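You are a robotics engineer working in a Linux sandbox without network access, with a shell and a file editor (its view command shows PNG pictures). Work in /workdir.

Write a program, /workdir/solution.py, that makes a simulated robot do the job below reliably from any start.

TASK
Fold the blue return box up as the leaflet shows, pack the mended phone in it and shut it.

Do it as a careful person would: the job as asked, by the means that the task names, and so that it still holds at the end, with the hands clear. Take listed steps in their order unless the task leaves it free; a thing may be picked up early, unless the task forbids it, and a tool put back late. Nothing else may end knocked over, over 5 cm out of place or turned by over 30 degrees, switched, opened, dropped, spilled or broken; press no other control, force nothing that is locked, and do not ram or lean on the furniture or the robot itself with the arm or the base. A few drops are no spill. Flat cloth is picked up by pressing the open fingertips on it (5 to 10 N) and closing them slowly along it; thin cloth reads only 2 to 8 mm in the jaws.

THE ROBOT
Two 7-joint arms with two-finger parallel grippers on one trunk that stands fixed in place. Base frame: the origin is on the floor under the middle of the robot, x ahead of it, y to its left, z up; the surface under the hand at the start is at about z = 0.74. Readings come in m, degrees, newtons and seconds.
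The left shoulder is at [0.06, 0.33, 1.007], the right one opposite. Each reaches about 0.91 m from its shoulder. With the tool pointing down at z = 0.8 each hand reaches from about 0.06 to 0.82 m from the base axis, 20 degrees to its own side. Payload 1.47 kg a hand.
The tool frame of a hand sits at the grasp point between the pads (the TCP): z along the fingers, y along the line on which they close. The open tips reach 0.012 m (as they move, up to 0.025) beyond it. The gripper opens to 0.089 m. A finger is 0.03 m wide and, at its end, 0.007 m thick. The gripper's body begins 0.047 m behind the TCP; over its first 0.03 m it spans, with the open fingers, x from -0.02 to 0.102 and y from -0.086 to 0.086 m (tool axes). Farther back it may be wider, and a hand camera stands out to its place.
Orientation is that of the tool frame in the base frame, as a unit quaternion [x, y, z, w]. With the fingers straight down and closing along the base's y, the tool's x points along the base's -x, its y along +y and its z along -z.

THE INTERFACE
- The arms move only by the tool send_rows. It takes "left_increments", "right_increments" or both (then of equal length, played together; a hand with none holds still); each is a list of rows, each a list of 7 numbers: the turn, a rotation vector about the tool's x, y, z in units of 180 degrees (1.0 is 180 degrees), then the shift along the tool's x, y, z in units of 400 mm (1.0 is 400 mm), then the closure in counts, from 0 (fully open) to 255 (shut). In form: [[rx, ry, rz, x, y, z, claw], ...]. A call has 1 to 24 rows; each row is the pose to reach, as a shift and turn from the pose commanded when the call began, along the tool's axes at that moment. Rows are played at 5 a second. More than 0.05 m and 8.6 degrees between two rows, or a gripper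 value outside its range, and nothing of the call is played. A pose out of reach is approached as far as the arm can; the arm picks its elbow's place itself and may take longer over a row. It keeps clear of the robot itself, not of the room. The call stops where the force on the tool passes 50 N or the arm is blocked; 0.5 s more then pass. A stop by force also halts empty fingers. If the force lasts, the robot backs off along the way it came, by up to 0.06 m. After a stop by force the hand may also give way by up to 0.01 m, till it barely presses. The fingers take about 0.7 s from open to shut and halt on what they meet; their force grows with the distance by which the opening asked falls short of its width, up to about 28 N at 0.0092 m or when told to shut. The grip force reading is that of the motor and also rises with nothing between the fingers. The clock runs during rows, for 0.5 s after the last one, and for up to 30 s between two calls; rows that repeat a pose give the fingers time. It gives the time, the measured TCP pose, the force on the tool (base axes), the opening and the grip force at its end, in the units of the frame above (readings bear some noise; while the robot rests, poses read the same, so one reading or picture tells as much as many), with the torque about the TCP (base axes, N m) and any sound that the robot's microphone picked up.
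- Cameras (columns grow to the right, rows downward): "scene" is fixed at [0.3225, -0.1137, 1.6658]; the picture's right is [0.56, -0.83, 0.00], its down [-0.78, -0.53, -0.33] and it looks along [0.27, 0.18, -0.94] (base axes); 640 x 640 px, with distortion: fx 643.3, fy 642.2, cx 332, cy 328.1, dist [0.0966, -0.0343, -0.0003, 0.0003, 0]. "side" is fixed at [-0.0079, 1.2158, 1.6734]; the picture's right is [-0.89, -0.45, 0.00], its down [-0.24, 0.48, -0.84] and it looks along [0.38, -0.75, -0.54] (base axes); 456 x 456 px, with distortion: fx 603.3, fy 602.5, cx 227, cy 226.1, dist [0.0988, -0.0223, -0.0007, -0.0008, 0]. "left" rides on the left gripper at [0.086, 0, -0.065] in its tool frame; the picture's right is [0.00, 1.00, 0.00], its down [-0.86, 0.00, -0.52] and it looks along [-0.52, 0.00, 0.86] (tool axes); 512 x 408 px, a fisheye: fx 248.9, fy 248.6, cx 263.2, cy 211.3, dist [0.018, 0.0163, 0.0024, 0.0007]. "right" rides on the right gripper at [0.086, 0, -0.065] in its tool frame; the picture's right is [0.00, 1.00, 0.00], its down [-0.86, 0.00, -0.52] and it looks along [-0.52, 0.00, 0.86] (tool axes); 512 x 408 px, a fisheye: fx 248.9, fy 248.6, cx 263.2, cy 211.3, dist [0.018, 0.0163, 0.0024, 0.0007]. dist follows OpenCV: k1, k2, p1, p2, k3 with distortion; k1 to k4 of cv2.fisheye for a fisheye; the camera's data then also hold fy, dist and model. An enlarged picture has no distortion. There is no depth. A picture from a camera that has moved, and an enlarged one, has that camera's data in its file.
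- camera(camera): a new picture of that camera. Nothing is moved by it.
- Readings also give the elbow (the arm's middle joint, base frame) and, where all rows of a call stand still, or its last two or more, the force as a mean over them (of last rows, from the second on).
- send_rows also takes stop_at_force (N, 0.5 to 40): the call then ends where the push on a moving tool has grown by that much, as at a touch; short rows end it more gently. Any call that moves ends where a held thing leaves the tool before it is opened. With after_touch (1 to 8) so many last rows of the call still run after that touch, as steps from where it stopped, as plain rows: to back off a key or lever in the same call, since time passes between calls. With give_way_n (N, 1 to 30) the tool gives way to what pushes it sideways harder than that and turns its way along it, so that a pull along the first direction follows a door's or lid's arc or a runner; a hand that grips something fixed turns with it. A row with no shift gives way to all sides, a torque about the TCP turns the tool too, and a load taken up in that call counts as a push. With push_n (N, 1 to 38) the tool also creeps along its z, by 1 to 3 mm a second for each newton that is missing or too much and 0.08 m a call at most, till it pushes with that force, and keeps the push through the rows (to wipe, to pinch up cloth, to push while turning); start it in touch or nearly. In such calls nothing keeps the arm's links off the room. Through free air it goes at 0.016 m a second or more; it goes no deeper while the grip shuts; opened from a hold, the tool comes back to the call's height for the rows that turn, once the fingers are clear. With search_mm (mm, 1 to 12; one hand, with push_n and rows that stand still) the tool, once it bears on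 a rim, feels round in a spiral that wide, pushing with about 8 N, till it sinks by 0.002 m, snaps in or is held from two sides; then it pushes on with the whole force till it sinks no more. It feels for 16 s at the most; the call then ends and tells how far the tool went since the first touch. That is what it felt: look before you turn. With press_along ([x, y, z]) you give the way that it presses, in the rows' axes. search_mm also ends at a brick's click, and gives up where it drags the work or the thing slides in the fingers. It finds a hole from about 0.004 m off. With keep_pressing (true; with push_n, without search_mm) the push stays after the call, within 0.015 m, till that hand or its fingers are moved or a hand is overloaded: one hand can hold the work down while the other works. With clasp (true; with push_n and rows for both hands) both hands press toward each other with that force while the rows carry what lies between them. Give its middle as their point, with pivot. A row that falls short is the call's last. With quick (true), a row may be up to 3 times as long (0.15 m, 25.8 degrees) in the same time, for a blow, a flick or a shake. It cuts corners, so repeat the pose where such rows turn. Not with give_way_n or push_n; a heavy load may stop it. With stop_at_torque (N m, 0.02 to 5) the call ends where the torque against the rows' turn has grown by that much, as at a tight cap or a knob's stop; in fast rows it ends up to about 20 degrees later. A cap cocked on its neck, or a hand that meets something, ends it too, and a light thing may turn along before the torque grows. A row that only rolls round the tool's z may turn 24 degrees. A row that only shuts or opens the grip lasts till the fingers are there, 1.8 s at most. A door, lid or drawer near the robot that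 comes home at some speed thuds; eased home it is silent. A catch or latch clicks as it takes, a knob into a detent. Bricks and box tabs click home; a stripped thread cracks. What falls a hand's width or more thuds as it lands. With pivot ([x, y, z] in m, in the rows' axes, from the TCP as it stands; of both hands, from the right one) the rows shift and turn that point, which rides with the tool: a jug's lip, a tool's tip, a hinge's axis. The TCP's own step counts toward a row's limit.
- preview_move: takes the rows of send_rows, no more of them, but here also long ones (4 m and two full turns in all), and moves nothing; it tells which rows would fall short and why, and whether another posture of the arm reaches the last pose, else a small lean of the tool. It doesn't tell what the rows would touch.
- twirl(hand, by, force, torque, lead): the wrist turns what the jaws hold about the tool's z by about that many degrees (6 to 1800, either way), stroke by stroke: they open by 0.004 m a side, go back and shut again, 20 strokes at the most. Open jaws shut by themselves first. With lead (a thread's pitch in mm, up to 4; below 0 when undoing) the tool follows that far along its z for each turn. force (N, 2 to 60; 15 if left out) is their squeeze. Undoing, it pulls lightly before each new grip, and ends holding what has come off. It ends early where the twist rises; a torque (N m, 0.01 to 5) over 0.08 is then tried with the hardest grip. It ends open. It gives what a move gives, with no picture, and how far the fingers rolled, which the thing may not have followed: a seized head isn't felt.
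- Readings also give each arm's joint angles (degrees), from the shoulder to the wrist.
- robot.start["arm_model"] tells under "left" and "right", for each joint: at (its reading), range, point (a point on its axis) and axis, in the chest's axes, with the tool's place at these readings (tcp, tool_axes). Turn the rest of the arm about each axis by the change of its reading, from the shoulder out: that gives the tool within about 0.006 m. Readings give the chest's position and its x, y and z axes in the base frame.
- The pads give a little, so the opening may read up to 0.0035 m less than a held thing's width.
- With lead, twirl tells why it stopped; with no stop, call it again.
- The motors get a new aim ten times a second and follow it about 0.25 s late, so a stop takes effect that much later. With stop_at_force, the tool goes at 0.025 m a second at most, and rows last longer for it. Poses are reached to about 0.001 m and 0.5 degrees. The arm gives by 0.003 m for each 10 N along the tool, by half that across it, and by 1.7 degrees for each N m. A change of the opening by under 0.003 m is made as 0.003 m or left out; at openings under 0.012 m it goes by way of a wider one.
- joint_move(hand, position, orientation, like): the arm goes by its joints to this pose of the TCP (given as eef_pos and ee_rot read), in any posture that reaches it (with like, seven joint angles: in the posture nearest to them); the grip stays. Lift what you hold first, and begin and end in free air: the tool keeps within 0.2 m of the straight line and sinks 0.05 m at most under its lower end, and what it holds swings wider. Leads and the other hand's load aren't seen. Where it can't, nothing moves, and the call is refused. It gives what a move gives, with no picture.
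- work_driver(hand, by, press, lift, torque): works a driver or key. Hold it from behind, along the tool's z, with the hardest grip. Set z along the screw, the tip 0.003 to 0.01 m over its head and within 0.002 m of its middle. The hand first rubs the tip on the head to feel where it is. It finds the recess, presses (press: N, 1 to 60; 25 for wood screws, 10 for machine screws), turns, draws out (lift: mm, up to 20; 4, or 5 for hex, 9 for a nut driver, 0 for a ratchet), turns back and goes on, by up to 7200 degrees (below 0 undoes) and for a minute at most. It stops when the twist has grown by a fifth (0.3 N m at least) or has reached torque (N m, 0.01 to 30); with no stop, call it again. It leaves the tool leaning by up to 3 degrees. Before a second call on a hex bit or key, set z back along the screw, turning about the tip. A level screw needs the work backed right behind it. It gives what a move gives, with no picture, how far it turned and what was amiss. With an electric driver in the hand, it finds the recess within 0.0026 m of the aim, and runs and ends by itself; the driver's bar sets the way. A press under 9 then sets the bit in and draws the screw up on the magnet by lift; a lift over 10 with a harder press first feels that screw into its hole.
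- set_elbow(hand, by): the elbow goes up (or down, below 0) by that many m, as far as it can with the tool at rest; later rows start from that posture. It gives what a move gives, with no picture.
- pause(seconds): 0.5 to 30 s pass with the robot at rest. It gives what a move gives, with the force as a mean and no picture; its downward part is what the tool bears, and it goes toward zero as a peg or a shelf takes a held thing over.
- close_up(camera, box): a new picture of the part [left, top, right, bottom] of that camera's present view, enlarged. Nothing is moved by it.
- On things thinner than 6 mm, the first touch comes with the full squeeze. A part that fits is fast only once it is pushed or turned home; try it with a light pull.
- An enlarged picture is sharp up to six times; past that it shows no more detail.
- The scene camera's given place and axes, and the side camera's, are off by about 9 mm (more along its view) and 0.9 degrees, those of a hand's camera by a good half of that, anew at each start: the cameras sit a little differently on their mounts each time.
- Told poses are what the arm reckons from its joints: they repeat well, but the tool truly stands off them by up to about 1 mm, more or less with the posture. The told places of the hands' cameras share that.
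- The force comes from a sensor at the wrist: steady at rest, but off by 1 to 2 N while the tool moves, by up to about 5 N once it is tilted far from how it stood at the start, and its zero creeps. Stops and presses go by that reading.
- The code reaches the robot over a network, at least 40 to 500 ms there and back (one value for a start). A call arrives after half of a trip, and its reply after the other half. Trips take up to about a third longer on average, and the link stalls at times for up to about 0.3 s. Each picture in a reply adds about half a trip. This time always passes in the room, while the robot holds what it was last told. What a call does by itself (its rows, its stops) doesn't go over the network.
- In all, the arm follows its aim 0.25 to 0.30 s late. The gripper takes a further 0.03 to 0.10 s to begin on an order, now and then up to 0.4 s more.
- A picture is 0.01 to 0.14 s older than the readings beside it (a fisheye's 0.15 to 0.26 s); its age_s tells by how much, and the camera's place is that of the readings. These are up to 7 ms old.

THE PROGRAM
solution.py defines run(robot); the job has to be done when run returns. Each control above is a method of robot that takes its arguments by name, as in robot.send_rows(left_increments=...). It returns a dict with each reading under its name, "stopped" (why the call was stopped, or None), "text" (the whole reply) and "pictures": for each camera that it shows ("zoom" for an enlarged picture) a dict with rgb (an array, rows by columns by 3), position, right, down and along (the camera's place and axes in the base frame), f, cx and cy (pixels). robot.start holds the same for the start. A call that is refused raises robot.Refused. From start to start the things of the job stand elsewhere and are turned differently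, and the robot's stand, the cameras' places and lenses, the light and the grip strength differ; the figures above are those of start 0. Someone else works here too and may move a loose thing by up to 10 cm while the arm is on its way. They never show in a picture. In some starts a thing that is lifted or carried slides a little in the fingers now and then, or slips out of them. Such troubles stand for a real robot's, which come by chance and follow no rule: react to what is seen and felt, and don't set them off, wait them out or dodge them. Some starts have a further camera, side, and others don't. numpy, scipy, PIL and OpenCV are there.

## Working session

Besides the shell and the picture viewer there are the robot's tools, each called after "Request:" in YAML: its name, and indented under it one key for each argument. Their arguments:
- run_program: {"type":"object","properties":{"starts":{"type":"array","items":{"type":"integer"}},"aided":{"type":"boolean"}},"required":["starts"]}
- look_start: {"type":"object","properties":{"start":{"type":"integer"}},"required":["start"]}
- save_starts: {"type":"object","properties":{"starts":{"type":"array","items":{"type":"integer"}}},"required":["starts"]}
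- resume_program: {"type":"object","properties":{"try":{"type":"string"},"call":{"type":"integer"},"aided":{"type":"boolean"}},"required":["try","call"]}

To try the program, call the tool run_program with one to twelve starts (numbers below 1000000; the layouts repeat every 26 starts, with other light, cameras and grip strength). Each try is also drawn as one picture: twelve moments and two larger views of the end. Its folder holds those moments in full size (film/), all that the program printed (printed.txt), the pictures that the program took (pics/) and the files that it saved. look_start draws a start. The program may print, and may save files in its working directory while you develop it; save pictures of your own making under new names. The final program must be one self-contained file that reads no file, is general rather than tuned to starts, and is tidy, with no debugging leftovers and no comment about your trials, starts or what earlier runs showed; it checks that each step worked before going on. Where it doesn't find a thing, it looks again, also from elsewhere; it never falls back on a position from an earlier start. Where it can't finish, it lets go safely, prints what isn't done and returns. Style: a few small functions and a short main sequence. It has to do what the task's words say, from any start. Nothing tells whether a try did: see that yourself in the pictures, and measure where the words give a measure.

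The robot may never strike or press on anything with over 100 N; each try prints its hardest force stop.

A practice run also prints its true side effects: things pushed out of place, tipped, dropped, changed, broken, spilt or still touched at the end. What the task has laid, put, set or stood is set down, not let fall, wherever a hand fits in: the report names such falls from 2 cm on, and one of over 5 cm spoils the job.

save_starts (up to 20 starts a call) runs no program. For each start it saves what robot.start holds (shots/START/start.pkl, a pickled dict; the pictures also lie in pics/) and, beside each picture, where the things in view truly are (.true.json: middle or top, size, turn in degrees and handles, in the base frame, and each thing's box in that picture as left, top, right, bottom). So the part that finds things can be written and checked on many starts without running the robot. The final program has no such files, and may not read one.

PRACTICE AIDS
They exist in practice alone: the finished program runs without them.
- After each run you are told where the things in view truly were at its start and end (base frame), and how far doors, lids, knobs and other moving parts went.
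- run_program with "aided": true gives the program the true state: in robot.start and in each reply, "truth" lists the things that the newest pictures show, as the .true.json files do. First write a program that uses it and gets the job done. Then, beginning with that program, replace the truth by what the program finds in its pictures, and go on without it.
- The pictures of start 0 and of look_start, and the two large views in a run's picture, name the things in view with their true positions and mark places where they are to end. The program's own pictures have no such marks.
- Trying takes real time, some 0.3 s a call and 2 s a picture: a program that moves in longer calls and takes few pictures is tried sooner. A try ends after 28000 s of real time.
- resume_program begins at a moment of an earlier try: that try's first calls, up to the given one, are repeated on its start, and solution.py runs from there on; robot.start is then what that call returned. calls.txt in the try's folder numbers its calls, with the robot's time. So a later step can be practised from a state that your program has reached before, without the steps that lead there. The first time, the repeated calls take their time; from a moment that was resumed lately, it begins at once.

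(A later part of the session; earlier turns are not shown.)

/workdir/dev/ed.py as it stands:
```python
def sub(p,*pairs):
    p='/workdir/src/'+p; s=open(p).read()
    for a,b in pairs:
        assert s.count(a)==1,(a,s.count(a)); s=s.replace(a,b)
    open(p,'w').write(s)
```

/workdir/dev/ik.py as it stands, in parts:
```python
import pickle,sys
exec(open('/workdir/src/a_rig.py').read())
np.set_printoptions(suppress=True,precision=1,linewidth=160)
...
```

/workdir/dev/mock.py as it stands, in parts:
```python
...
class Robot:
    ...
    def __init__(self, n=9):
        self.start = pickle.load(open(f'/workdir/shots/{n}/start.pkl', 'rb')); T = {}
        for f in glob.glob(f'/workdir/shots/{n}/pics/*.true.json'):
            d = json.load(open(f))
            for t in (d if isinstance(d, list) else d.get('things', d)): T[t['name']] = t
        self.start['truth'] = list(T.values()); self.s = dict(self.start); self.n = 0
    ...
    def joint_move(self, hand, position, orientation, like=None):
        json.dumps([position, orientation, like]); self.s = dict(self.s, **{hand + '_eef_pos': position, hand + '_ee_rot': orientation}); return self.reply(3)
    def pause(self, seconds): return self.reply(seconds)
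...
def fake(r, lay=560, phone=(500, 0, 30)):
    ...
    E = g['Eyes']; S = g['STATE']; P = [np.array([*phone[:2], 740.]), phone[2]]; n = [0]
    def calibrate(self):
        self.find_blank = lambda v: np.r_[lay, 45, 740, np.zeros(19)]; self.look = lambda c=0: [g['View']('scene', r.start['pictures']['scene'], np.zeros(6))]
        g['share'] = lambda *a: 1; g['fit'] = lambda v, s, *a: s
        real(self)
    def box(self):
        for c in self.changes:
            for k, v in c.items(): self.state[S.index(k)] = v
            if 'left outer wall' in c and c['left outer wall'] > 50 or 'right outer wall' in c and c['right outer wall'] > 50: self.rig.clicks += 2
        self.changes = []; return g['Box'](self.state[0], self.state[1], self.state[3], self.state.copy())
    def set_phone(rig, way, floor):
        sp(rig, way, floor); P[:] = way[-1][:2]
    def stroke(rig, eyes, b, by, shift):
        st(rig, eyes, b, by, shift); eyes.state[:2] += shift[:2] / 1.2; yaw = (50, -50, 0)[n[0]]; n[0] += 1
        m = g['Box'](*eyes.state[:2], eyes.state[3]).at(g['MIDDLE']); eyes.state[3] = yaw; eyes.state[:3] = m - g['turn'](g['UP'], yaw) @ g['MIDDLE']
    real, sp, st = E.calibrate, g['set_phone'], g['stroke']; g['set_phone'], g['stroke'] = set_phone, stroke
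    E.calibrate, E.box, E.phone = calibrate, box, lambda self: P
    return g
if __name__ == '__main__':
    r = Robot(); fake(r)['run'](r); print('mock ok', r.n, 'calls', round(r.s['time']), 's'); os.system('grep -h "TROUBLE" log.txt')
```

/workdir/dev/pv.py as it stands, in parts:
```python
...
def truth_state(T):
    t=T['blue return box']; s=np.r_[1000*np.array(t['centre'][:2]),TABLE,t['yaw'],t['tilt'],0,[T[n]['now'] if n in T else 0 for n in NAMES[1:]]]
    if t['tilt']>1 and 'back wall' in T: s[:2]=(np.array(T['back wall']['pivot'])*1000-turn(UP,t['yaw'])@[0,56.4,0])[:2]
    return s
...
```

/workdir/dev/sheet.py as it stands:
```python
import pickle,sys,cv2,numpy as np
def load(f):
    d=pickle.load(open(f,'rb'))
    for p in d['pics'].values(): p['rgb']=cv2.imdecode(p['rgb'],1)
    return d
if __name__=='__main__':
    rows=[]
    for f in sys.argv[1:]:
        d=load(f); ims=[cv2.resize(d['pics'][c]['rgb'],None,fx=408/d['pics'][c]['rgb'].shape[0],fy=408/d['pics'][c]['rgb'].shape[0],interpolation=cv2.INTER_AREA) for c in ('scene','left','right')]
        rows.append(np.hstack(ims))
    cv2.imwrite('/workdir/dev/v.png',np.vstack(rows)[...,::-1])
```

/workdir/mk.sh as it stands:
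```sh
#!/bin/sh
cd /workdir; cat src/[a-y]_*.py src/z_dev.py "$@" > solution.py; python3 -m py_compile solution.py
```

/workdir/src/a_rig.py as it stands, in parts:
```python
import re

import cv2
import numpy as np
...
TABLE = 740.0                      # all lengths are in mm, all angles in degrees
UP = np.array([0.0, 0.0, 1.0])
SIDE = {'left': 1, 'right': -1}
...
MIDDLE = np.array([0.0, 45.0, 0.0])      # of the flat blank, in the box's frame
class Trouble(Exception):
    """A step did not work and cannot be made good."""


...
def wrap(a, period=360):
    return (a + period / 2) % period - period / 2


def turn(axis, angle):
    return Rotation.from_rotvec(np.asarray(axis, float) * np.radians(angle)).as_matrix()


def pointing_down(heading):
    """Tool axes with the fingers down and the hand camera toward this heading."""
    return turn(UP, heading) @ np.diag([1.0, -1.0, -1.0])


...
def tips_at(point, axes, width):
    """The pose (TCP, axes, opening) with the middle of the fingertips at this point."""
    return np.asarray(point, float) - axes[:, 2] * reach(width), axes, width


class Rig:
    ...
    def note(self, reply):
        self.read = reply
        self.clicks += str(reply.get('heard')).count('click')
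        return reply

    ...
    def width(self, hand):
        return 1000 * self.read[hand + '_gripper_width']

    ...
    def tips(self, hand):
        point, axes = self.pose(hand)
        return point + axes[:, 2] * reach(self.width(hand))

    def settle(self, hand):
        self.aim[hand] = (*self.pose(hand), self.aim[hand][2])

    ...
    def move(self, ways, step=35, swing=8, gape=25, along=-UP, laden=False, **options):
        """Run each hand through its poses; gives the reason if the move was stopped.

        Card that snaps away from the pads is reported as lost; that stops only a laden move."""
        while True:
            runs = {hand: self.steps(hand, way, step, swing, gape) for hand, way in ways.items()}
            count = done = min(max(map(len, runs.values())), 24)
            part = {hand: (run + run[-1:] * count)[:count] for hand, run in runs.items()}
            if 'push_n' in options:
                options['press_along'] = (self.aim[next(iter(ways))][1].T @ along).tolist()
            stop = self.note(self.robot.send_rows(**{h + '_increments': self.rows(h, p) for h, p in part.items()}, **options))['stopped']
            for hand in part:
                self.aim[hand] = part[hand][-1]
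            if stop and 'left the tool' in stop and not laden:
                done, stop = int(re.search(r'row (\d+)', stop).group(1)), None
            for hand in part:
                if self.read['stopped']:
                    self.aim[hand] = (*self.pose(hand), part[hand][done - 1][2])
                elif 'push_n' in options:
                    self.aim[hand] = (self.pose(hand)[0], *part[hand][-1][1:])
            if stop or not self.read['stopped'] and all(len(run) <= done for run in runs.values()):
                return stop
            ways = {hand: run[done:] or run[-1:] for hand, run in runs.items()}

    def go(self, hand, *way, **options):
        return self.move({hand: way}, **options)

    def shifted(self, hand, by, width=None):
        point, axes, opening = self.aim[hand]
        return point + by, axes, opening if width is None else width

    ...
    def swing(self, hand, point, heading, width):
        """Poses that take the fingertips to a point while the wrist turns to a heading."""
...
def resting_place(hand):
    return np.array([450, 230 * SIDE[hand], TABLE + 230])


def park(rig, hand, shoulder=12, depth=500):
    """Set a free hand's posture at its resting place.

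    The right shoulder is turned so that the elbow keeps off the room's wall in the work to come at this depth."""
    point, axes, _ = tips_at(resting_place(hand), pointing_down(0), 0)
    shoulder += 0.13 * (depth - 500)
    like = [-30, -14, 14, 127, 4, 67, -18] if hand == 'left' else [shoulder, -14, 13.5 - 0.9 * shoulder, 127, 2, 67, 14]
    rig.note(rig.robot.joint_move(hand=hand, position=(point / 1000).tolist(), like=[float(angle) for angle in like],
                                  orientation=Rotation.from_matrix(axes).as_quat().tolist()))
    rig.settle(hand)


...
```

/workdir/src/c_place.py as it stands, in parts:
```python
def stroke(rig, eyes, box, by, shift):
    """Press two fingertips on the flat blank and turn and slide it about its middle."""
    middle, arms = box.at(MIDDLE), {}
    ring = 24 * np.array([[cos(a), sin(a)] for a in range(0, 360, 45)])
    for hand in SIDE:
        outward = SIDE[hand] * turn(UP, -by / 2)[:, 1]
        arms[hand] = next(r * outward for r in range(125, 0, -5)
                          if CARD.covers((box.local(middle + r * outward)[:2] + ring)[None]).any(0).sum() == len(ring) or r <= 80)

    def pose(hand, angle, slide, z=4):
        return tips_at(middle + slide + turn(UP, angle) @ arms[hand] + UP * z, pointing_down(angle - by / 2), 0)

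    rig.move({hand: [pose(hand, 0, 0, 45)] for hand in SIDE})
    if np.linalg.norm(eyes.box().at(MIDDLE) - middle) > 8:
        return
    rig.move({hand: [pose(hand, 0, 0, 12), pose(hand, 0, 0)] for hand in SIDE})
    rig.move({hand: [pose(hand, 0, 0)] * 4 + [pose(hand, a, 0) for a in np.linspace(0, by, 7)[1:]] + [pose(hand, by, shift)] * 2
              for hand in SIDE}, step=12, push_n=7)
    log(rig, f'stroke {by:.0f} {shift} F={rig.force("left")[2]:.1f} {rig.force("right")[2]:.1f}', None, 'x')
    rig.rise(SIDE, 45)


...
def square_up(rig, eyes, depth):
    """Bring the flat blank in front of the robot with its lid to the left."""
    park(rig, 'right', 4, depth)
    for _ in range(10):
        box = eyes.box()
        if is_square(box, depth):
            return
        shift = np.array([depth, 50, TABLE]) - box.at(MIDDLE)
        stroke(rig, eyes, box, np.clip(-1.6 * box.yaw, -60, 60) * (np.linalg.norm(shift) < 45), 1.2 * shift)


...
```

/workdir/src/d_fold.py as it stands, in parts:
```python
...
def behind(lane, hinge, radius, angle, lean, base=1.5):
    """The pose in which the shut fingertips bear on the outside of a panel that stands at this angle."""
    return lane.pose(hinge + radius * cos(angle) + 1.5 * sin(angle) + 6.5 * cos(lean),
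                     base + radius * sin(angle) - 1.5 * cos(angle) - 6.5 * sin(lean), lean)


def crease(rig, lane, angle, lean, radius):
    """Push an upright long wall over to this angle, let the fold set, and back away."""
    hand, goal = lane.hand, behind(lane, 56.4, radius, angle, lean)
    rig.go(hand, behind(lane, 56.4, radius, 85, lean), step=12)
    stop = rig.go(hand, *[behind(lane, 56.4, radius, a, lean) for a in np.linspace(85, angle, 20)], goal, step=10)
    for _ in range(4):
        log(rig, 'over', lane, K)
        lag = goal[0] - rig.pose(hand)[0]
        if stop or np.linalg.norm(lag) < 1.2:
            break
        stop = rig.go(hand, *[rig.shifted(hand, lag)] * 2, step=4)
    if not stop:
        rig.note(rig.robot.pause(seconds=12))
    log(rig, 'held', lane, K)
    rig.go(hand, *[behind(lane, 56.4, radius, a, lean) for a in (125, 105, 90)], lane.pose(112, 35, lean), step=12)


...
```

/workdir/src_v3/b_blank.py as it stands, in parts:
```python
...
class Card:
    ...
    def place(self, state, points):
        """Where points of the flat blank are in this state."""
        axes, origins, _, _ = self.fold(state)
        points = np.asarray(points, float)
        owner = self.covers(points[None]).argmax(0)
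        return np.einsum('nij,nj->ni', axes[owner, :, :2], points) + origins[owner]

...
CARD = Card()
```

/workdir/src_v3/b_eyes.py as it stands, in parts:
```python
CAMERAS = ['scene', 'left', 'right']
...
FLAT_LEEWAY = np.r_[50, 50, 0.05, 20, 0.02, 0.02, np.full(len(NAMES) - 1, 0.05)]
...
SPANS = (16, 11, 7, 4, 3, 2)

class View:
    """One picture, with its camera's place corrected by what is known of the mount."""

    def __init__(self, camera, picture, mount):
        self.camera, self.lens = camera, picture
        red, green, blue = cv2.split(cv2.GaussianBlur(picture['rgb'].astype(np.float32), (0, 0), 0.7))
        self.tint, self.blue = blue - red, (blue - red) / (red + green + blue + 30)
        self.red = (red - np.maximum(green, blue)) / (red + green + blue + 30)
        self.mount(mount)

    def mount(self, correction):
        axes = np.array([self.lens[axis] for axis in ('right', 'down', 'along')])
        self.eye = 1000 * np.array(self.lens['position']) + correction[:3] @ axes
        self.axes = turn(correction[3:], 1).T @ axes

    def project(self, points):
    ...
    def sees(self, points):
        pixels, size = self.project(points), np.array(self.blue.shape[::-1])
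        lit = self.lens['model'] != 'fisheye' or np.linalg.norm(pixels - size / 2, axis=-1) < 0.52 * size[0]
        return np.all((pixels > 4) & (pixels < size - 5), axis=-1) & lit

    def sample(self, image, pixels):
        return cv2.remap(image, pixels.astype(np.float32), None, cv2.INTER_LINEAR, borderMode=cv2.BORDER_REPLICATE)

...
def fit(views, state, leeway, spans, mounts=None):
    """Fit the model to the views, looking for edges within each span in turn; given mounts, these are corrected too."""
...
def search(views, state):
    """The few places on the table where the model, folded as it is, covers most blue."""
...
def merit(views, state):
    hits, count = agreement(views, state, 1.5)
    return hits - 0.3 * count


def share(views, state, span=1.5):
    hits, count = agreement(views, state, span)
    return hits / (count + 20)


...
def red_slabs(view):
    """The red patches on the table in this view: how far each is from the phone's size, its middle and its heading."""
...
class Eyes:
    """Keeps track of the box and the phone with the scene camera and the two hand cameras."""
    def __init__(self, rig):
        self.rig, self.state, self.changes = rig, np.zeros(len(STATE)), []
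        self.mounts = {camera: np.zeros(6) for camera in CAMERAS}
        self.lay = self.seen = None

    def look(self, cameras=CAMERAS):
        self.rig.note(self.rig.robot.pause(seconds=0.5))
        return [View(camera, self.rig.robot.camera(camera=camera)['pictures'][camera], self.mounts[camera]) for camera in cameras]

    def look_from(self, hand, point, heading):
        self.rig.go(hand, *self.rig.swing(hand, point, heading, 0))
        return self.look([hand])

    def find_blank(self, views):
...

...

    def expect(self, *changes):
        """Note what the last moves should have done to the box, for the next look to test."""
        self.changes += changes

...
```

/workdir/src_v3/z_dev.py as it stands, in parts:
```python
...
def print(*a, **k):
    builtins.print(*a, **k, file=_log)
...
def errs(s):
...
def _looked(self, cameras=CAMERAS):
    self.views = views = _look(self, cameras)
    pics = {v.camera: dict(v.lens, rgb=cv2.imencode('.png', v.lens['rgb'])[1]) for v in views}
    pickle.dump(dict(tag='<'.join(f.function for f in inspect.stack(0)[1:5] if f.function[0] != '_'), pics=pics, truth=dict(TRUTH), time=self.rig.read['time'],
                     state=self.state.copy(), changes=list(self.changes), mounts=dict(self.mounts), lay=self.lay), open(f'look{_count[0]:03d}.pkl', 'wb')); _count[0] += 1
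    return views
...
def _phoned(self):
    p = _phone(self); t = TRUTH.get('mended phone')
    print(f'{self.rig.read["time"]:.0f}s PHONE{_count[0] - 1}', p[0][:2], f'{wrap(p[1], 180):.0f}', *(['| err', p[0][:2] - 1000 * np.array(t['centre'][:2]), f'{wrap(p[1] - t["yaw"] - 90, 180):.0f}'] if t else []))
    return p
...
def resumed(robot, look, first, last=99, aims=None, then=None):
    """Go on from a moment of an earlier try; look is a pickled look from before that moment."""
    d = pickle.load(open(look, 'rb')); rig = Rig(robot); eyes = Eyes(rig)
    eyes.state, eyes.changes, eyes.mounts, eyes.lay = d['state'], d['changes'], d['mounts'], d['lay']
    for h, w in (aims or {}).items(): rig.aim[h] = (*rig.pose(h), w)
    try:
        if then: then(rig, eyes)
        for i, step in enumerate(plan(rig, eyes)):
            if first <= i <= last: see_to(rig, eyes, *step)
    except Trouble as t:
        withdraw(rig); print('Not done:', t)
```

View /workdir/dev/v.png

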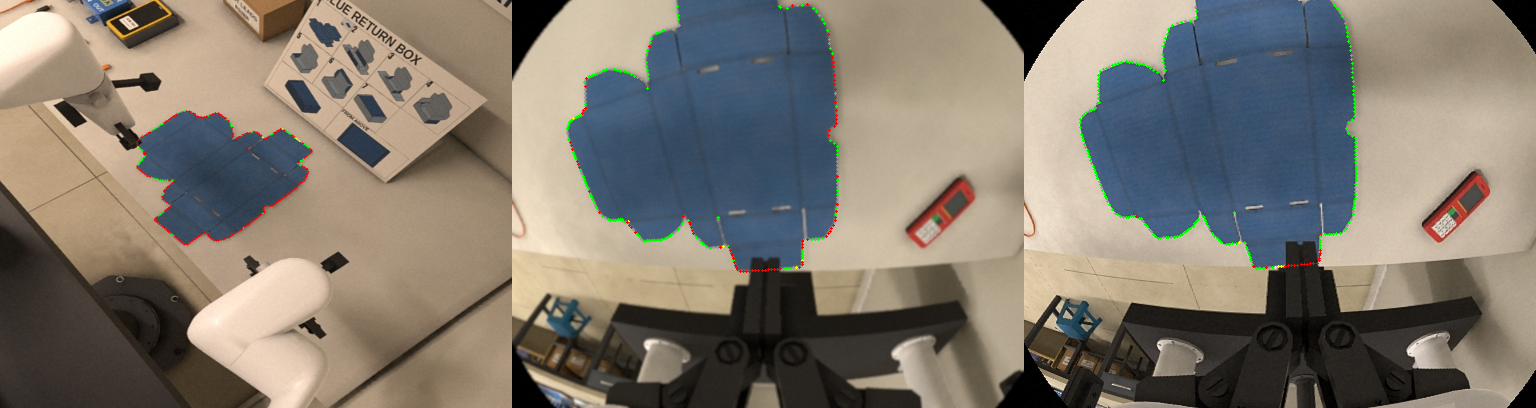

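Request:
save_starts:
  starts: [100,101,102,103,104,105,106,107,108,109,110,111,112,113,114,115,116,117,118,119]

```text
shots/100: start.pkl, pics/000_scene.true.json, pics/000_right.true.json, pics/000_left.true.json, pics/000_side.true.json
shots/101: start.pkl, pics/000_scene.true.json, pics/000_right.true.json, pics/000_left.true.json, pics/000_side.true.json
shots/102: start.pkl, pics/000_scene.true.json, pics/000_right.true.json, pics/000_left.true.json, pics/000_side.true.json
shots/103: start.pkl, pics/000_scene.true.json, pics/000_right.true.json, pics/000_left.true.json, pics/000_side.true.json
shots/104: start.pkl, pics/000_scene.true.json, pics/000_right.true.json, pics/000_left.true.json, pics/000_side.true.json
shots/105: start.pkl, pics/000_scene.true.json, pics/000_right.true.json, pics/000_left.true.json, pics/000_side.true.json
shots/106: start.pkl, pics/000_scene.true.json, pics/000_right.true.json, pics/000_left.true.json, pics/000_side.true.json
shots/107: start.pkl, pics/000_scene.true.json, pics/000_right.true.json, pics/000_left.true.json, pics/000_side.true.json
shots/108: start.pkl, pics/000_scene.true.json, pics/000_right.true.json, pics/000_left.true.json, pics/000_side.true.json
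shots/109: start.pkl, pics/000_scene.true.json, pics/000_right.true.json, pics/000_left.true.json, pics/000_side.true.json
shots/110: start.pkl, pics/000_scene.true.json, pics/000_right.true.json, pics/000_left.true.json, pics/000_side.true.json
shots/111: start.pkl, pics/000_scene.true.json, pics/000_right.true.json, pics/000_left.true.json, pics/000_side.true.json
shots/112: start.pkl, pics/000_scene.true.json, pics/000_right.true.json, pics/000_left.true.json, pics/000_side.true.json
shots/113: start.pkl, pics/000_scene.true.json, pics/000_right.true.json, pics/000_left.true.json, pics/000_side.true.json
shots/114: start.pkl, pics/000_scene.true.json, pics/000_right.true.json, pics/000_left.true.json, pics/000_side.true.json
shots/115: start.pkl, pics/000_scene.true.json, pics/000_right.true.json, pics/000_left.true.json, pics/000_side.true.json
shots/116: start.pkl, pics/000_scene.true.json, pics/000_right.true.json, pics/000_left.true.json, pics/000_side.true.json
shots/117: start.pkl, pics/000_scene.true.json, pics/000_right.true.json, pics/000_left.true.json, pics/000_side.true.json
shots/118: start.pkl, pics/000_scene.true.json, pics/000_right.true.json, pics/000_left.true.json, pics/000_side.true.json
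shots/119: start.pkl, pics/000_scene.true.json, pics/000_right.true.json, pics/000_left.true.json, pics/000_side.true.json
```

Request:
save_starts:
  starts: [120,121,122,123,124,125,126,127,128,129,130,131,132,133,134,135,136,137,138,139]

```text
shots/120: start.pkl, pics/000_scene.true.json, pics/000_right.true.json, pics/000_left.true.json, pics/000_side.true.json
shots/121: start.pkl, pics/000_scene.true.json, pics/000_right.true.json, pics/000_left.true.json, pics/000_side.true.json
shots/122: start.pkl, pics/000_scene.true.json, pics/000_right.true.json, pics/000_left.true.json, pics/000_side.true.json
shots/123: start.pkl, pics/000_scene.true.json, pics/000_right.true.json, pics/000_left.true.json, pics/000_side.true.json
shots/124: start.pkl, pics/000_scene.true.json, pics/000_right.true.json, pics/000_left.true.json, pics/000_side.true.json
shots/125: start.pkl, pics/000_scene.true.json, pics/000_right.true.json, pics/000_left.true.json, pics/000_side.true.json
shots/126: start.pkl, pics/000_scene.true.json, pics/000_right.true.json, pics/000_left.true.json, pics/000_side.true.json
shots/127: start.pkl, pics/000_scene.true.json, pics/000_right.true.json, pics/000_left.true.json, pics/000_side.true.json
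shots/128: start.pkl, pics/000_scene.true.json, pics/000_right.true.json, pics/000_left.true.json, pics/000_side.true.json
shots/129: start.pkl, pics/000_scene.true.json, pics/000_right.true.json, pics/000_left.true.json, pics/000_side.true.json
shots/130: start.pkl, pics/000_scene.true.json, pics/000_right.true.json, pics/000_left.true.json, pics/000_side.true.json
shots/131: start.pkl, pics/000_scene.true.json, pics/000_right.true.json, pics/000_left.true.json, pics/000_side.true.json
shots/132: start.pkl, pics/000_scene.true.json, pics/000_right.true.json, pics/000_left.true.json, pics/000_side.true.json
shots/133: start.pkl, pics/000_scene.true.json, pics/000_right.true.json, pics/000_left.true.json, pics/000_side.true.json
shots/134: start.pkl, pics/000_scene.true.json, pics/000_right.true.json, pics/000_left.true.json, pics/000_side.true.json
shots/135: start.pkl, pics/000_scene.true.json, pics/000_right.true.json, pics/000_left.true.json, pics/000_side.true.json
shots/136: start.pkl, pics/000_scene.true.json, pics/000_right.true.json, pics/000_left.true.json, pics/000_side.true.json
shots/137: start.pkl, pics/000_scene.true.json, pics/000_right.true.json, pics/000_left.true.json, pics/000_side.true.json
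shots/138: start.pkl, pics/000_scene.true.json, pics/000_right.true.json, pics/000_left.true.json, pics/000_side.true.json
shots/139: start.pkl, pics/000_scene.true.json, pics/000_right.true.json, pics/000_left.true.json, pics/000_side.true.json
```

Request:
save_starts:
  starts: [140,141,142,143,144,145,146,147,148,149,150,151,152,153,154,155,156,157,158,34]

```text
shots/140: start.pkl, pics/000_scene.true.json, pics/000_right.true.json, pics/000_left.true.json, pics/000_side.true.json
shots/141: start.pkl, pics/000_scene.true.json, pics/000_right.true.json, pics/000_left.true.json, pics/000_side.true.json
shots/142: start.pkl, pics/000_scene.true.json, pics/000_right.true.json, pics/000_left.true.json, pics/000_side.true.json
shots/143: start.pkl, pics/000_scene.true.json, pics/000_right.true.json, pics/000_left.true.json, pics/000_side.true.json
shots/144: start.pkl, pics/000_scene.true.json, pics/000_right.true.json, pics/000_left.true.json, pics/000_side.true.json
shots/145: start.pkl, pics/000_scene.true.json, pics/000_right.true.json, pics/000_left.true.json, pics/000_side.true.json
shots/146: start.pkl, pics/000_scene.true.json, pics/000_right.true.json, pics/000_left.true.json, pics/000_side.true.json
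shots/147: start.pkl, pics/000_scene.true.json, pics/000_right.true.json, pics/000_left.true.json, pics/000_side.true.json
shots/148: start.pkl, pics/000_scene.true.json, pics/000_right.true.json, pics/000_left.true.json, pics/000_side.true.json
shots/149: start.pkl, pics/000_scene.true.json, pics/000_right.true.json, pics/000_left.true.json, pics/000_side.true.json
shots/150: start.pkl, pics/000_scene.true.json, pics/000_right.true.json, pics/000_left.true.json, pics/000_side.true.json
shots/151: start.pkl, pics/000_scene.true.json, pics/000_right.true.json, pics/000_left.true.json, pics/000_side.true.json
shots/152: start.pkl, pics/000_scene.true.json, pics/000_right.true.json, pics/000_left.true.json, pics/000_side.true.json
shots/153: start.pkl, pics/000_scene.true.json, pics/000_right.true.json, pics/000_left.true.json, pics/000_side.true.json
shots/154: start.pkl, pics/000_scene.true.json, pics/000_right.true.json, pics/000_left.true.json, pics/000_side.true.json
shots/155: start.pkl, pics/000_scene.true.json, pics/000_right.true.json, pics/000_left.true.json, pics/000_side.true.json
shots/156: start.pkl, pics/000_scene.true.json, pics/000_right.true.json, pics/000_left.true.json, pics/000_side.true.json
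shots/157: start.pkl, pics/000_scene.true.json, pics/000_right.true.json, pics/000_left.true.json, pics/000_side.true.json
shots/158: start.pkl, pics/000_scene.true.json, pics/000_right.true.json, pics/000_left.true.json, pics/000_side.true.json
shots/34: start.pkl, pics/000_scene.true.json, pics/000_right.true.json, pics/000_left.true.json, pics/000_side.true.json
```

```bash
cd /workdir; python3 - <<'E'
exec(open('dev/ed.py').read())
sub('b_eyes.py',('''class View:
    """One picture, with its camera's place corrected by what is known of the mount."""

    def __init__(self, camera, picture, mount):
        self.camera, self.lens = camera, picture
        red, green, blue = cv2.split(cv2.GaussianBlur(picture['rgb'].astype(np.float32), (0, 0), 0.7))
''','''def colour_cast(picture):
    """The tinge of a camera and of the light, from the bright part of a picture that shows mostly the pale table."""
    pixels = picture['rgb'].reshape(-1, 3)
    pixels = pixels[pixels.max(1) < 250]
    white = np.median(pixels[pixels.sum(1) > np.percentile(pixels.sum(1), 70)], axis=0)
    return white / white.mean()


class View:
    """One picture, with its colours and its camera's place corrected."""

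    def __init__(self, camera, picture, cast, mount):
        self.camera, self.lens = camera, picture
        red, green, blue = cv2.split(cv2.GaussianBlur(np.float32(picture['rgb'] / cast), (0, 0), 0.7))
'''),("""        self.lay = self.seen = None
""","""        self.casts = {camera: colour_cast(rig.robot.start['pictures'][camera]) for camera in CAMERAS}
        self.lay = self.seen = None
"""),("""        return [View(camera, self.rig.robot.camera(camera=camera)['pictures'][camera], self.mounts[camera]) for camera in cameras]""",
"""        return [View(camera, self.rig.robot.camera(camera=camera)['pictures'][camera], self.casts[camera], self.mounts[camera])
                for camera in cameras]"""))
E
cd dev; cat > rep2.py <<'E'
from pv import *
import json,os
rows=[]
for n in sorted(map(int,os.listdir('/workdir/shots'))):
    S=pickle.load(open(f'/workdir/shots/{n}/start.pkl','rb')); T={}
    for f in glob.glob(f'/workdir/shots/{n}/pics/*.true.json'):
        d=json.load(open(f))
        for t in (d if isinstance(d,list) else d.get('things',d)): T[t['name'].replace('blue return box ','')]=t
    t=truth_state(T); V=[View(c,S['pictures'][c],colour_cast(S['pictures'][c]),np.zeros(6)) for c in CAMERAS]
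    s=max((fit(V[:1],c,FLAT_LEEWAY,SPANS) for c in search(V[:1],np.zeros(22))),key=lambda s:merit(V[:1],s))
    b=[];r=[];bg=[]
    ph=T.get('mended phone')
    for v in V:
        P=CARD.place(t,CARD.inside*0.8); P=P[v.sees(P)]; x=v.sample(v.blue,v.project(P)[None])[0] if len(P) else np.zeros(0); x=x[x>0.08]; b.append(np.median(x) if len(x)>50 else np.nan)
        if ph:
            P=1000*np.array(ph['centre'])+np.array([[x,y,8] for x in np.arange(-24,25,2) for y in np.arange(-58,59,2)])@turn(UP,ph['yaw']).T
            r.append(np.percentile(v.sample(v.red,v.project(P)[None])[0],85) if v.sees(P).all() else np.nan)
    sl=sorted((x for v in V for x in red_slabs(v)),key=lambda x:x[0]); pe=[np.linalg.norm(x[1][:2]-1000*np.array(ph['centre'][:2])) if ph else -1 for x in sl]
    good=[x[0] for x,e in zip(sl,pe) if 0<=e<40]; bad=[x[0] for x,e in zip(sl,pe) if e>=60]
    rows.append((n,np.linalg.norm(s[:2]-t[:2]),abs(wrap(s[3]-t[3])),share(V[:1],s),*b,*(r or [np.nan]*3),min(good+[99]),min(bad+[199])))
R=np.array(rows); np.set_printoptions(precision=2)
for q in (0,5,50,95,100): print(q,np.nanpercentile(R[:,1:],q,axis=0))
print(R[(R[:,1]>30)|(R[:,2]>4)|(R[:,3]<.4)|(R[:,-1]<45)])
E
python3 rep2.py
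```

```text
0 [  1.79   0.     0.11   0.22   0.23   0.23  -0.02   0.13   0.21   0.19 152.18]
5 [  6.16   0.04   0.21   0.23   0.23   0.23  -0.01   0.18   0.25   0.94 199.  ]
50 [ 13.69   0.46   0.4    0.23   0.23   0.24   0.31   0.27   0.3    3.79 199.  ]
95 [ 26.09   1.4    0.75   0.24   0.24   0.24   0.34   0.31   0.33  11.17 199.  ]
100 [ 36.77   2.14   0.83   0.24   0.25   0.25   0.35   0.32   0.34  15.1  199.  ]
[[  0.    10.32   0.53   0.35   0.23   0.23   0.23   0.27   0.29   0.34  13.02 199.  ]
 [  1.    10.1    0.7    0.22   0.23   0.24   0.24   0.33   0.28   0.28   2.07 199.  ]
 [  4.    14.06   0.36   0.24   0.23   0.23   0.24   0.18   0.18   0.29   5.36 199.  ]
 [  5.    19.62   0.51   0.29   0.23   0.23   0.23   0.31    nan   0.28   3.8  199.  ]
 [  9.    23.96   0.72   0.32   0.24   0.24   0.24   0.31   0.27   0.32   3.67 199.  ]
 [ 12.     1.79   0.97   0.33   0.23   0.23   0.23   0.32   0.26   0.29   1.24 199.  ]
 [ 13.    15.91   0.1    0.19   0.23   0.23   0.23   0.33   0.23   0.31   3.76 199.  ]
 [ 16.    10.74   0.13   0.38   0.23   0.24   0.24   0.33   0.24   0.29   3.79 199.  ]
 [ 18.    15.79   0.39   0.21   0.23   0.23   0.24   0.3    0.24   0.3    5.76 199.  ]
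 [ 20.    13.68   0.23   0.35   0.23   0.24   0.24   0.3    0.23   0.31   0.23 199.  ]
 [ 21.     7.99   0.31   0.32   0.23   0.23   0.24   0.33   0.2    0.3    1.83 199.  ]
 [ 23.    24.19   0.13   0.28   0.24   0.24   0.24   0.33   0.24   0.29   9.16 199.  ]
 [ 34.    36.77   0.14   0.29   0.22   0.23   0.24   0.25   0.28   0.31   6.7  199.  ]
 [102.    31.59   0.71   0.32   0.23   0.23   0.24   0.18   0.31   0.31   2.07 199.  ]
 [105.    11.01   0.43   0.3    0.23   0.24   0.24   0.33   0.25   0.25   1.84 199.  ]
 [107.    16.91   1.22   0.34   0.24   0.23   0.24   0.31   0.22   0.3    5.5  199.  ]
 [109.    28.46   0.17   0.31   0.23   0.24   0.24   0.28   0.29   0.31   1.4  199.  ]
 [110.     5.42   0.16   0.27   0.23   0.24   0.24  -0.02   0.21   0.27   3.55 199.  ]
 [112.    16.22   0.27   0.32   0.23   0.24   0.24   0.33   0.19   0.3    0.44 199.  ]
 [113.    20.95   0.34   0.29   0.23   0.23   0.23   0.02   0.27   0.29  11.83 199.  ]
 [115.    11.56   0.37   0.26   0.23   0.24   0.23   0.33   0.3    0.25   1.49 199.  ]
 [116.    14.53   0.97   0.29   0.23   0.24   0.24   0.3    0.23   0.3    1.6  199.  ]
 [117.    17.23   1.46   0.35   0.23   0.23   0.24   0.29   0.28   0.31   6.14 199.  ]
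 [119.    11.86   0.5    0.27   0.23   0.24   0.25   0.35   0.24   0.3    3.45 199.  ]
 [121.    15.38   0.77   0.39   0.22   0.23   0.24   0.27   0.28   0.32   1.64 199.  ]
 [125.    11.41   0.5    0.35   0.23   0.23   0.23   0.33   0.31   0.28   5.68 199.  ]
 [126.     8.16   0.17   0.21   0.23   0.23   0.24   0.33   0.3    0.24   2.   199.  ]
 [131.     4.4    0.29   0.36   0.24   0.24   0.24   0.35   0.27   0.3    3.48 199.  ]
 [134.    24.5    1.7    0.11   0.24   0.23   0.24   0.24    nan   0.31   4.21 199.  ]
 [137.    13.87   0.32   0.35   0.23   0.25   0.24   0.33   0.25   0.29   4.15 199.  ]
 [138.    11.36   0.04   0.3    0.23   0.23   0.24   0.26    nan   0.27   0.94 199.  ]
 [139.    35.09   0.04   0.67   0.23   0.24   0.24   0.29   0.27   0.32   1.39 199.  ]
 [141.     6.03   0.65   0.37   0.23   0.23   0.23   0.29   0.29   0.31   4.75 199.  ]
 [143.    23.43   0.39   0.22   0.23   0.23   0.23   0.29   0.28   0.32  13.11 199.  ]
 [144.    13.7    2.14   0.15   0.24   0.24   0.25   0.25    nan   0.27   4.62 199.  ]
 [146.     9.37   1.75   0.21   0.23   0.23   0.25   0.32   0.17   0.29   2.79 199.  ]
 [149.    13.72   2.1    0.22   0.24   0.24   0.24   0.31   0.31   0.3    1.96 199.  ]
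 [150.     8.37   0.37   0.34   0.23   0.23   0.24   0.34   0.27   0.29   7.65 199.  ]
 [151.    11.49   0.41   0.3    0.23   0.23   0.23   0.33   0.3    0.3    0.94 199.  ]
 [152.    12.73   0.14   0.38   0.23   0.24   0.24   0.32   0.31   0.3    2.87 199.  ]
 [153.    10.72   1.12   0.4    0.23   0.23   0.24   0.31   0.21   0.24   3.15 199.  ]
 [156.    15.05   0.79   0.37   0.23   0.23   0.24   0.33   0.25   0.25   2.49 199.  ]
 [157.    12.9    0.99   0.32   0.23   0.23   0.24   0.32   0.29   0.28   3.61 199.  ]
 [158.     6.56   0.11   0.34   0.23   0.24   0.24   0.06   0.24   0.31   8.44 199.  ]]
```

```bash
cd /workdir; python3 - <<'E'
exec(open('dev/ed.py').read())
import re,glob
s=open('src/a_rig.py').read()
old=s[s.index("def park("):]
new='''def park(rig, shoulder, depth=500):
    """Set both arms' postures at their resting places.

    The right shoulder is turned so that the elbow keeps off the room's wall in the work to come at this depth."""
    shoulder = float(shoulder + 0.13 * (depth - 500))
    for hand, like in (('left', [-26, -18, 36, 127, 11, 68, 5]), ('right', [shoulder, -14, 13.5 - 0.9 * shoulder, 127, 2, 67, 14])):
        point, axes, _ = tips_at(resting_place(hand), pointing_down(0), 0)
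        rig.note(rig.robot.joint_move(hand=hand, position=(point / 1000).tolist(), like=like,
                                      orientation=Rotation.from_matrix(axes).as_quat().tolist()))
        rig.settle(hand)


def withdraw(rig):
    """Let go, back off and bring both hands to their resting places."""
    hands = [hand for hand in SIDE if np.linalg.norm(rig.tips(hand) - resting_place(hand)) > 20]
    for hand in hands:
        with suppress(Trouble):
            gripping = rig.width(hand) > rig.aim[hand][2] + 1.5
            if gripping:
                rig.go(hand, rig.shifted(hand, 0, 62), gape=10)
            if rig.tips(hand)[2] < TABLE + 200:
                rig.go(hand, rig.shifted(hand, -(100 if gripping else 50) * rig.aim[hand][1][:, 2]), step=25)
                rig.settle(hand)
    if hands:
        with suppress(Trouble):
            rig.move({hand: rig.swing(hand, [*rig.tips(hand)[:2], TABLE + 230], rig.heading(hand), rig.aim[hand][2]) for hand in hands})
            rig.move({hand: rig.swing(hand, resting_place(hand), 0, 0) for hand in hands})
    for hand in hands:
        rig.settle(hand)
'''
open('src/a_rig.py','w').write(s.replace(old,new))
sub('a_rig.py',("import re\n","import re\nfrom contextlib import suppress\n"),
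 ('''        """Run each hand through its poses; gives the reason if the move was stopped.
''','''        """Run each hand through its poses; gives the reason if the move ended early, and raises if it ran into something.
'''),
 ('''            if stop or not self.read['stopped']''','''            if stop and re.search('blocked|its limit', stop):
                raise Trouble('an arm ran into something')
            if stop or not self.read['stopped']'''),
 ('"""A step did not work and cannot be made good."""','"""A move or a step did not work."""'))
for f in glob.glob('src/[c-f]_*.py'):
    s=open(f).read(); open(f,'w').write(s.replace("park(rig, 'right', ","park(rig, "))
sub('y_main.py',('''        for hand in SIDE:
            park(rig, hand)
''',''))
sub('c_place.py',('''    rig.move({hand: [pose(hand, 0, 0)] * 4 + [pose(hand, a, 0) for a in np.linspace(0, by, 7)[1:]] + [pose(hand, by, shift)] * 2
              for hand in SIDE}, step=12, push_n=7)
''','''    with suppress(Trouble):
        rig.move({hand: [pose(hand, 0, 0)] * 4 + [pose(hand, a, 0) for a in np.linspace(0, by, 7)[1:]] + [pose(hand, by, shift)] * 2
                  for hand in SIDE}, step=12, push_n=7)
'''))
sub('d_fold.py',("    stop = rig.go(hand, *[behind(lane, 56.4, radius, a, lean) for a in np.linspace(85","    rig.go(hand, *[behind(lane, 56.4, radius, a, lean) for a in np.linspace(85"),
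 ("        if stop or np.linalg","        if np.linalg"),("        stop = rig.go(hand, *[rig.shifted(hand, lag)]","        rig.go(hand, *[rig.shifted(hand, lag)]"),
 ("    if not stop:\n        rig.note(rig.robot.pause(seconds=12))","    rig.note(rig.robot.pause(seconds=12))"))
s=open('src/b_eyes.py').read()
old=s[s.index("    def calibrate(self):"):s.index("    def expect(")]
new='''    def calibrate(self):
        """Find the flat blank, and from several views of it how the cameras really sit."""
        park(self.rig, 12)
        first = self.look(['scene'])
        for _ in range(3):
            self.mounts, views = {camera: np.zeros(6) for camera in CAMERAS}, []
            x, y, _ = CARD.place(self.find_blank(self.look(['scene'])), [MIDDLE[:2]])[0]
            for hand, side in SIDE.items():
                for ahead, out, height, heading in ((-130, 130, 170, 90), (25, 150, 110, 45), (15, 0, 200, 0), (-110, -10, 130, -80)):
                    views += self.look_from(hand, [np.clip(x, 400, 700) + ahead, y / 3 + out * side, TABLE + height], heading * side)
                withdraw(self.rig)
                park(self.rig, 12)
            views += self.look(['scene'])
            self.state = fit(views, self.find_blank(views[-1:]), FLAT_LEEWAY, (60, 50, 40, 30, 22, *SPANS, 2), self.mounts)
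            if min(share([view], self.state) for view in views) > 0.35:
                first[0].mount(self.mounts['scene'])
                self.lay = CARD.place(self.find_blank(first), [MIDDLE[:2]])[0]
                return
        raise Trouble('the blank was not found')

'''
open('src/b_eyes.py','w').write(s.replace(old,new))
sub('z_dev.py',("mounts=dict(self.mounts),","mounts=dict(self.mounts), casts=self.casts,"),("    for h, w in (aims or {})","    eyes.casts = d.get('casts', eyes.casts)\n    for h, w in (aims or {})"),
  ("eyes = Eyes(rig)\n    eyes.state,","robot.start.setdefault('pictures', {}).update({c: dict(p, rgb=cv2.imdecode(p['rgb'], 1)) for c, p in pickle.load(open(look, 'rb'))['pics'].items()}); eyes = Eyes(rig)\n    eyes.state,"))
s=open('dev/mock.py').read().replace("['scene'], np.zeros(6))","['scene'], np.ones(3), np.zeros(6))"); open('dev/mock.py','w').write(s)
E
./mk.sh; python3 dev/mock.py
cd dev; cat > rep1.py <<'E'
from pv import *
def calib2(run,off=0,spans=(60,50,40,30,22)):
    D=[load(f) for f in sorted(glob.glob(run+'/look*.pkl'))[1:11]]
    mounts={c:np.zeros(6) for c in CAMERAS}; casts={c:colour_cast(dict(rgb=cv2.imread(f'{run}/pics/000_{c}.png')[...,::-1])) for c in CAMERAS}
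    D[-1]['pics']['scene']['position']=np.array(D[-1]['pics']['scene']['position'])+np.array(off)/1000
    V=[View(c,p,casts[c],mounts[c]) for d in D[1:] for c,p in d['pics'].items()]
    s=max((fit(V[-1:],c,FLAT_LEEWAY,SPANS) for c in search(V[-1:],np.zeros(22))),key=lambda s:merit(V[-1:],s)); s0=s
    s=fit(V,s,FLAT_LEEWAY,(*spans,*SPANS,2),mounts)
    return s,mounts,V,truth_state(D[0]['truth']) if D[0]['truth'] else s,casts,s0
if __name__=='__main__':
  for run in sys.argv[1:]:
    s,m,V,T,_,s0=calib2(run); print(run[-11:],errs(s,T),' '.join(f'{share([v],s):.2f}' for v in V),end=' || ')
    for off in ((40,0,0),(-40,0,0),(0,40,0),(0,-40,0)):
        s,m,V,T,_,s0=calib2(run,off); print(f'{np.linalg.norm(s0[:2]-T[:2]):.0f}>{np.linalg.norm(s[:2]-T[:2]):.1f}({min(share([v],s) for v in V):.2f})',end=' ')
    print()
E
python3 rep1.py ../runs/084_* ../runs/081_*
```

```text
The box is folded and shut, with the phone in it.
mock ok 302 calls 673 s
084_start27 d=(0.5,0.0,0.3)  0.78 0.65 0.77 0.76 0.66 0.57 0.75 0.74 0.88 || 31>0.5(0.57) 49>0.5(0.57) 36>0.5(0.57) 46>0.5(0.57) 
084_start29 d=(0.1,0.7,0.3)  0.71 0.67 0.69 0.68 0.65 0.56 0.79 0.64 0.88 || 51>0.7(0.56) 29>0.7(0.56) 43>0.8(0.56) 40>0.7(0.56) 
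084_start30 d=(1.3,0.4,0.4)  0.76 0.67 0.80 0.62 0.64 0.61 0.83 0.67 0.88 || 31>1.4(0.61) 49>1.4(0.61) 38>1.4(0.61) 44>1.4(0.61) 
084_start32 d=(-0.1,-0.2,0.3)  0.78 0.70 0.83 0.77 0.61 0.59 0.78 0.72 0.81 || 31>0.2(0.59) 49>0.2(0.58) 47>0.2(0.59) 35>0.2(0.59) 
084_start34 d=(1.7,0.0,-0.2)  0.81 0.72 0.77 0.66 0.65 0.63 0.78 0.70 0.81 || 35>1.7(0.63) 71>1.7(0.63) 70>28.9(0.02) 20>1.7(0.63) 
084_start35 d=(0.2,-0.6,0.3)  0.81 0.67 0.77 0.67 0.61 0.54 0.79 0.76 0.77 || 40>0.6(0.54) 43>0.6(0.54) 51>0.6(0.54) 29>0.6(0.54) 
/081_start0 d=(2.4,0.4,0.3)  0.69 0.67 0.78 0.78 0.71 0.57 0.75 0.73 0.86 || 49>2.5(0.57) 31>2.4(0.57) 40>2.4(0.57) 45>2.5(0.57) 
081_start13 d=(-1.1,0.1,0.5)  0.79 0.68 0.83 0.78 0.69 0.54 0.74 0.82 0.87 || 47>1.1(0.54) 33>1.1(0.54) 26>1.1(0.54) 55>1.1(0.53) 
/081_start7 d=(0.6,0.1,-0.2)  0.87 0.69 0.85 0.72 0.50 0.51 0.86 0.80 0.88 || 46>0.7(0.50) 33>0.7(0.50) 31>0.7(0.50) 51>0.7(0.50) 
```

```bash
cd /workdir; for s in 32 30; do sed -n '1,/== sliding/p' runs/084_start$s/log.txt | grep -v "^[0-9]*s phone\|set down" | cut -c1-90; done; grep -h "PHONE" runs/084_*/log.txt | sed 's/.*err//' | tr '\n' ' '; grep -h LOOK runs/084_*/log.txt | sed 's/.*err (\(.*\)).*/\1/' | tr ',' ' ' | python3 -c "
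import sys,numpy as np; a=np.loadtxt(sys.stdin); print(np.abs(a).max(0), a.std(0), a.mean(0))"
```

```text
53s == CALIB11 [458,104,-96]  | err (-0.1,-0.2,0.3)  lay [502.7  99.3]
55s PHONE11 [ 562.2 -243.6] -49 | err [ 2.2 -1.6] 0
59s PHONE12 [ 562.2 -243.7] -49 | err [ 2.2 -1.7] 0
63s PHONE13 [ 557.6 -240.5] -49 | err [-2.4  1.5] 0
81s PHONE14 [ 472.8 -298. ] 0 | err [ 0.8 -3. ] 1
81s == moving the phone out of the way (1) 
83s LOOK15 0.79 [458,104,-96]  | err (0.4,-0.3,0.3) 
85s LOOK16 0.79 [458,104,-96]  | err (0.4,-0.3,0.3) 
90s LOOK17 0.65 [458,103,-96]  | err (-0.3,-0.5,0.3) 
96s stroke 0 [-64.2 -59.1   0. ] F=8.1 5.7 [410,57,-97] 
99s LOOK18 0.64 [409,55,-97]  | err (0.1,-0.8,0.3) 
103s LOOK19 0.69 [409,55,-97]  | err (0.2,-0.8,0.2) 
109s stroke 60 [-5. -0.  0.] F=5.1 4.8 [426,26,-52] 
112s LOOK20 0.57 [425,25,-52]  | err (0.0,-0.7,-0.0) 
117s LOOK21 0.68 [425,25,-52]  | err (0.1,-1.2,-0.0) 
123s stroke 60 [-13.   -3.6   0. ] F=5.2 5.5 [425,1,-18] 
126s LOOK22 0.55 [425,0,-18]  | err (0.2,-0.5,0.3) 
130s LOOK23 0.66 [425,-0,-18]  | err (0.1,-1.5,0.1) 
135s stroke 28 [12.9  8.   0. ] F=8.4 6.1 [442,3,-5] 
138s LOOK24 0.61 [443,2,-5]  | err (1.0,-1.2,0.1) 
146s LOOK25 0.74 [443,2,-5]  | err (0.8,-0.9,-0.0) 
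149s LOOK26 0.77 [443,2,-5]  | err (0.9,-1.0,-0.0) 
153s LOOK27 0.63 [443,2,-5]  | err (0.8,-1.4,0.1) 
158s stroke 8 [3.4 3.8 0. ] F=7.9 7.5 [447,4,-1] 
161s LOOK28 0.64 [447,3,-1]  | err (0.2,-1.5,-0.2) 
168s LOOK29 0.75 [447,3,-1]  | err (0.3,-1.3,-0.2) 
168s == sliding the blank into place (2) 
72s == CALIB11 [600,82,142]  | err (1.3,0.3,0.4)  lay [572.9  46.6]
75s PHONE11 [ 628.1 -249.1] -65 | err [ 3.1 -1.1] 0
80s PHONE12 [ 627.9 -248.9] -65 | err [ 2.9 -0.9] 0
88s PHONE13 [ 623.6 -246.6] -65 | err [-1.4  1.4] -0
114s PHONE14 [ 526.  -295.8] 0 | err [ 2.  -1.8] 0
114s == moving the phone out of the way (1) 
118s LOOK15 0.72 [601,82,142]  | err (1.6,0.2,0.4) 
124s LOOK16 0.73 [601,82,142]  | err (1.6,0.2,0.4) 
131s LOOK17 0.71 [600,82,142]  | err (1.1,0.2,0.4) 
140s stroke -0 [-87.7   4.1   0. ] F=7.2 8.0 [539,84,140] 
146s LOOK18 0.67 [539,84,140]  | err (0.4,0.6,0.3) 
152s LOOK19 0.66 [539,84,140]  | err (0.4,0.6,0.2) 
161s stroke -60 [-12.7   1.2   0. ] F=6.9 7.8 [530,70,107] 
166s LOOK20 0.66 [529,69,107]  | err (0.4,0.4,-0.5) 
173s LOOK21 0.59 [530,70,106]  | err (0.5,0.6,-0.5) 
182s stroke -60 [16.5 -7.9  0. ] F=6.3 8.2 [535,34,63] 
186s LOOK22 0.57 [535,34,62]  | err (0.3,-0.3,-0.5) 
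193s LOOK23 0.61 [536,34,62]  | err (0.5,-0.4,-0.6) 
202s stroke -60 [ 5.5 -5.3  0. ] F=6.1 7.3 [522,15,26] 
206s LOOK24 0.65 [523,13,26]  | err (0.7,-1.7,-0.4) 
213s LOOK25 0.67 [523,14,26]  | err (0.7,-1.2,-0.4) 
222s stroke -41 [-3.9 -4.7  0. ] F=5.5 6.1 [512,7,4] 
226s LOOK26 0.65 [511,5,3]  | err (0.5,-0.6,-0.5) 
238s LOOK27 0.75 [512,6,3]  | err (1.0,-0.4,-0.5) 
238s == sliding the blank into place (1) 
 [ 3.1 -2.4] -0  [ 3.1 -2.4] -0  [-3.5 -1. ] -0  [ 2. -1.] 0  [ 2. -1.] 0  [ 2. -1.] 0  [-3.2 -0.2] 0  [ 0.5 -1. ] 0  [ 1.3 -3.3] 0  [ 1.3 -3.3] 0  [-3.3  1.8] 0  [ 1.2 -0.2] 0  [ 1.2 -0.2] 0  [ 1.2 -0.2] 0  [-3.2  1.2] 0  [0.5 2. ] 1  [ 3.1 -1.1] 0  [ 2.9 -0.9] 0  [-1.4  1.4] -0  [ 2.  -1.8] 0  [ 2.  -1.8] 0  [ 2. -1.] 0  [-3.2 -0.2] 0  [ 2. -1.] 0  [ 2.2 -1.6] 0  [ 2.2 -1.7] 0  [-2.4  1.5] 0  [ 0.8 -3. ] 1  [ 1.3 -2.8] 0  [ 0.8 -3. ] 1  [-3.  -1.6] 0  [2. 1.] 0  [ 1.8 -0.8] -1  [ 1.6 -0.6] -1  [-1.9  3. ] -1  [ 0.2 -2.3] 0  [ 1.  -2.2] 0  [ 0.2 -2.2] 0  [-4.2 -0.8] 0  [ 0.6 -1.8] -0 [4.2 2.4 0.7] [0.94104011 0.92422992 0.31661424] [ 0.78959538 -0.35953757  0.02716763]
```

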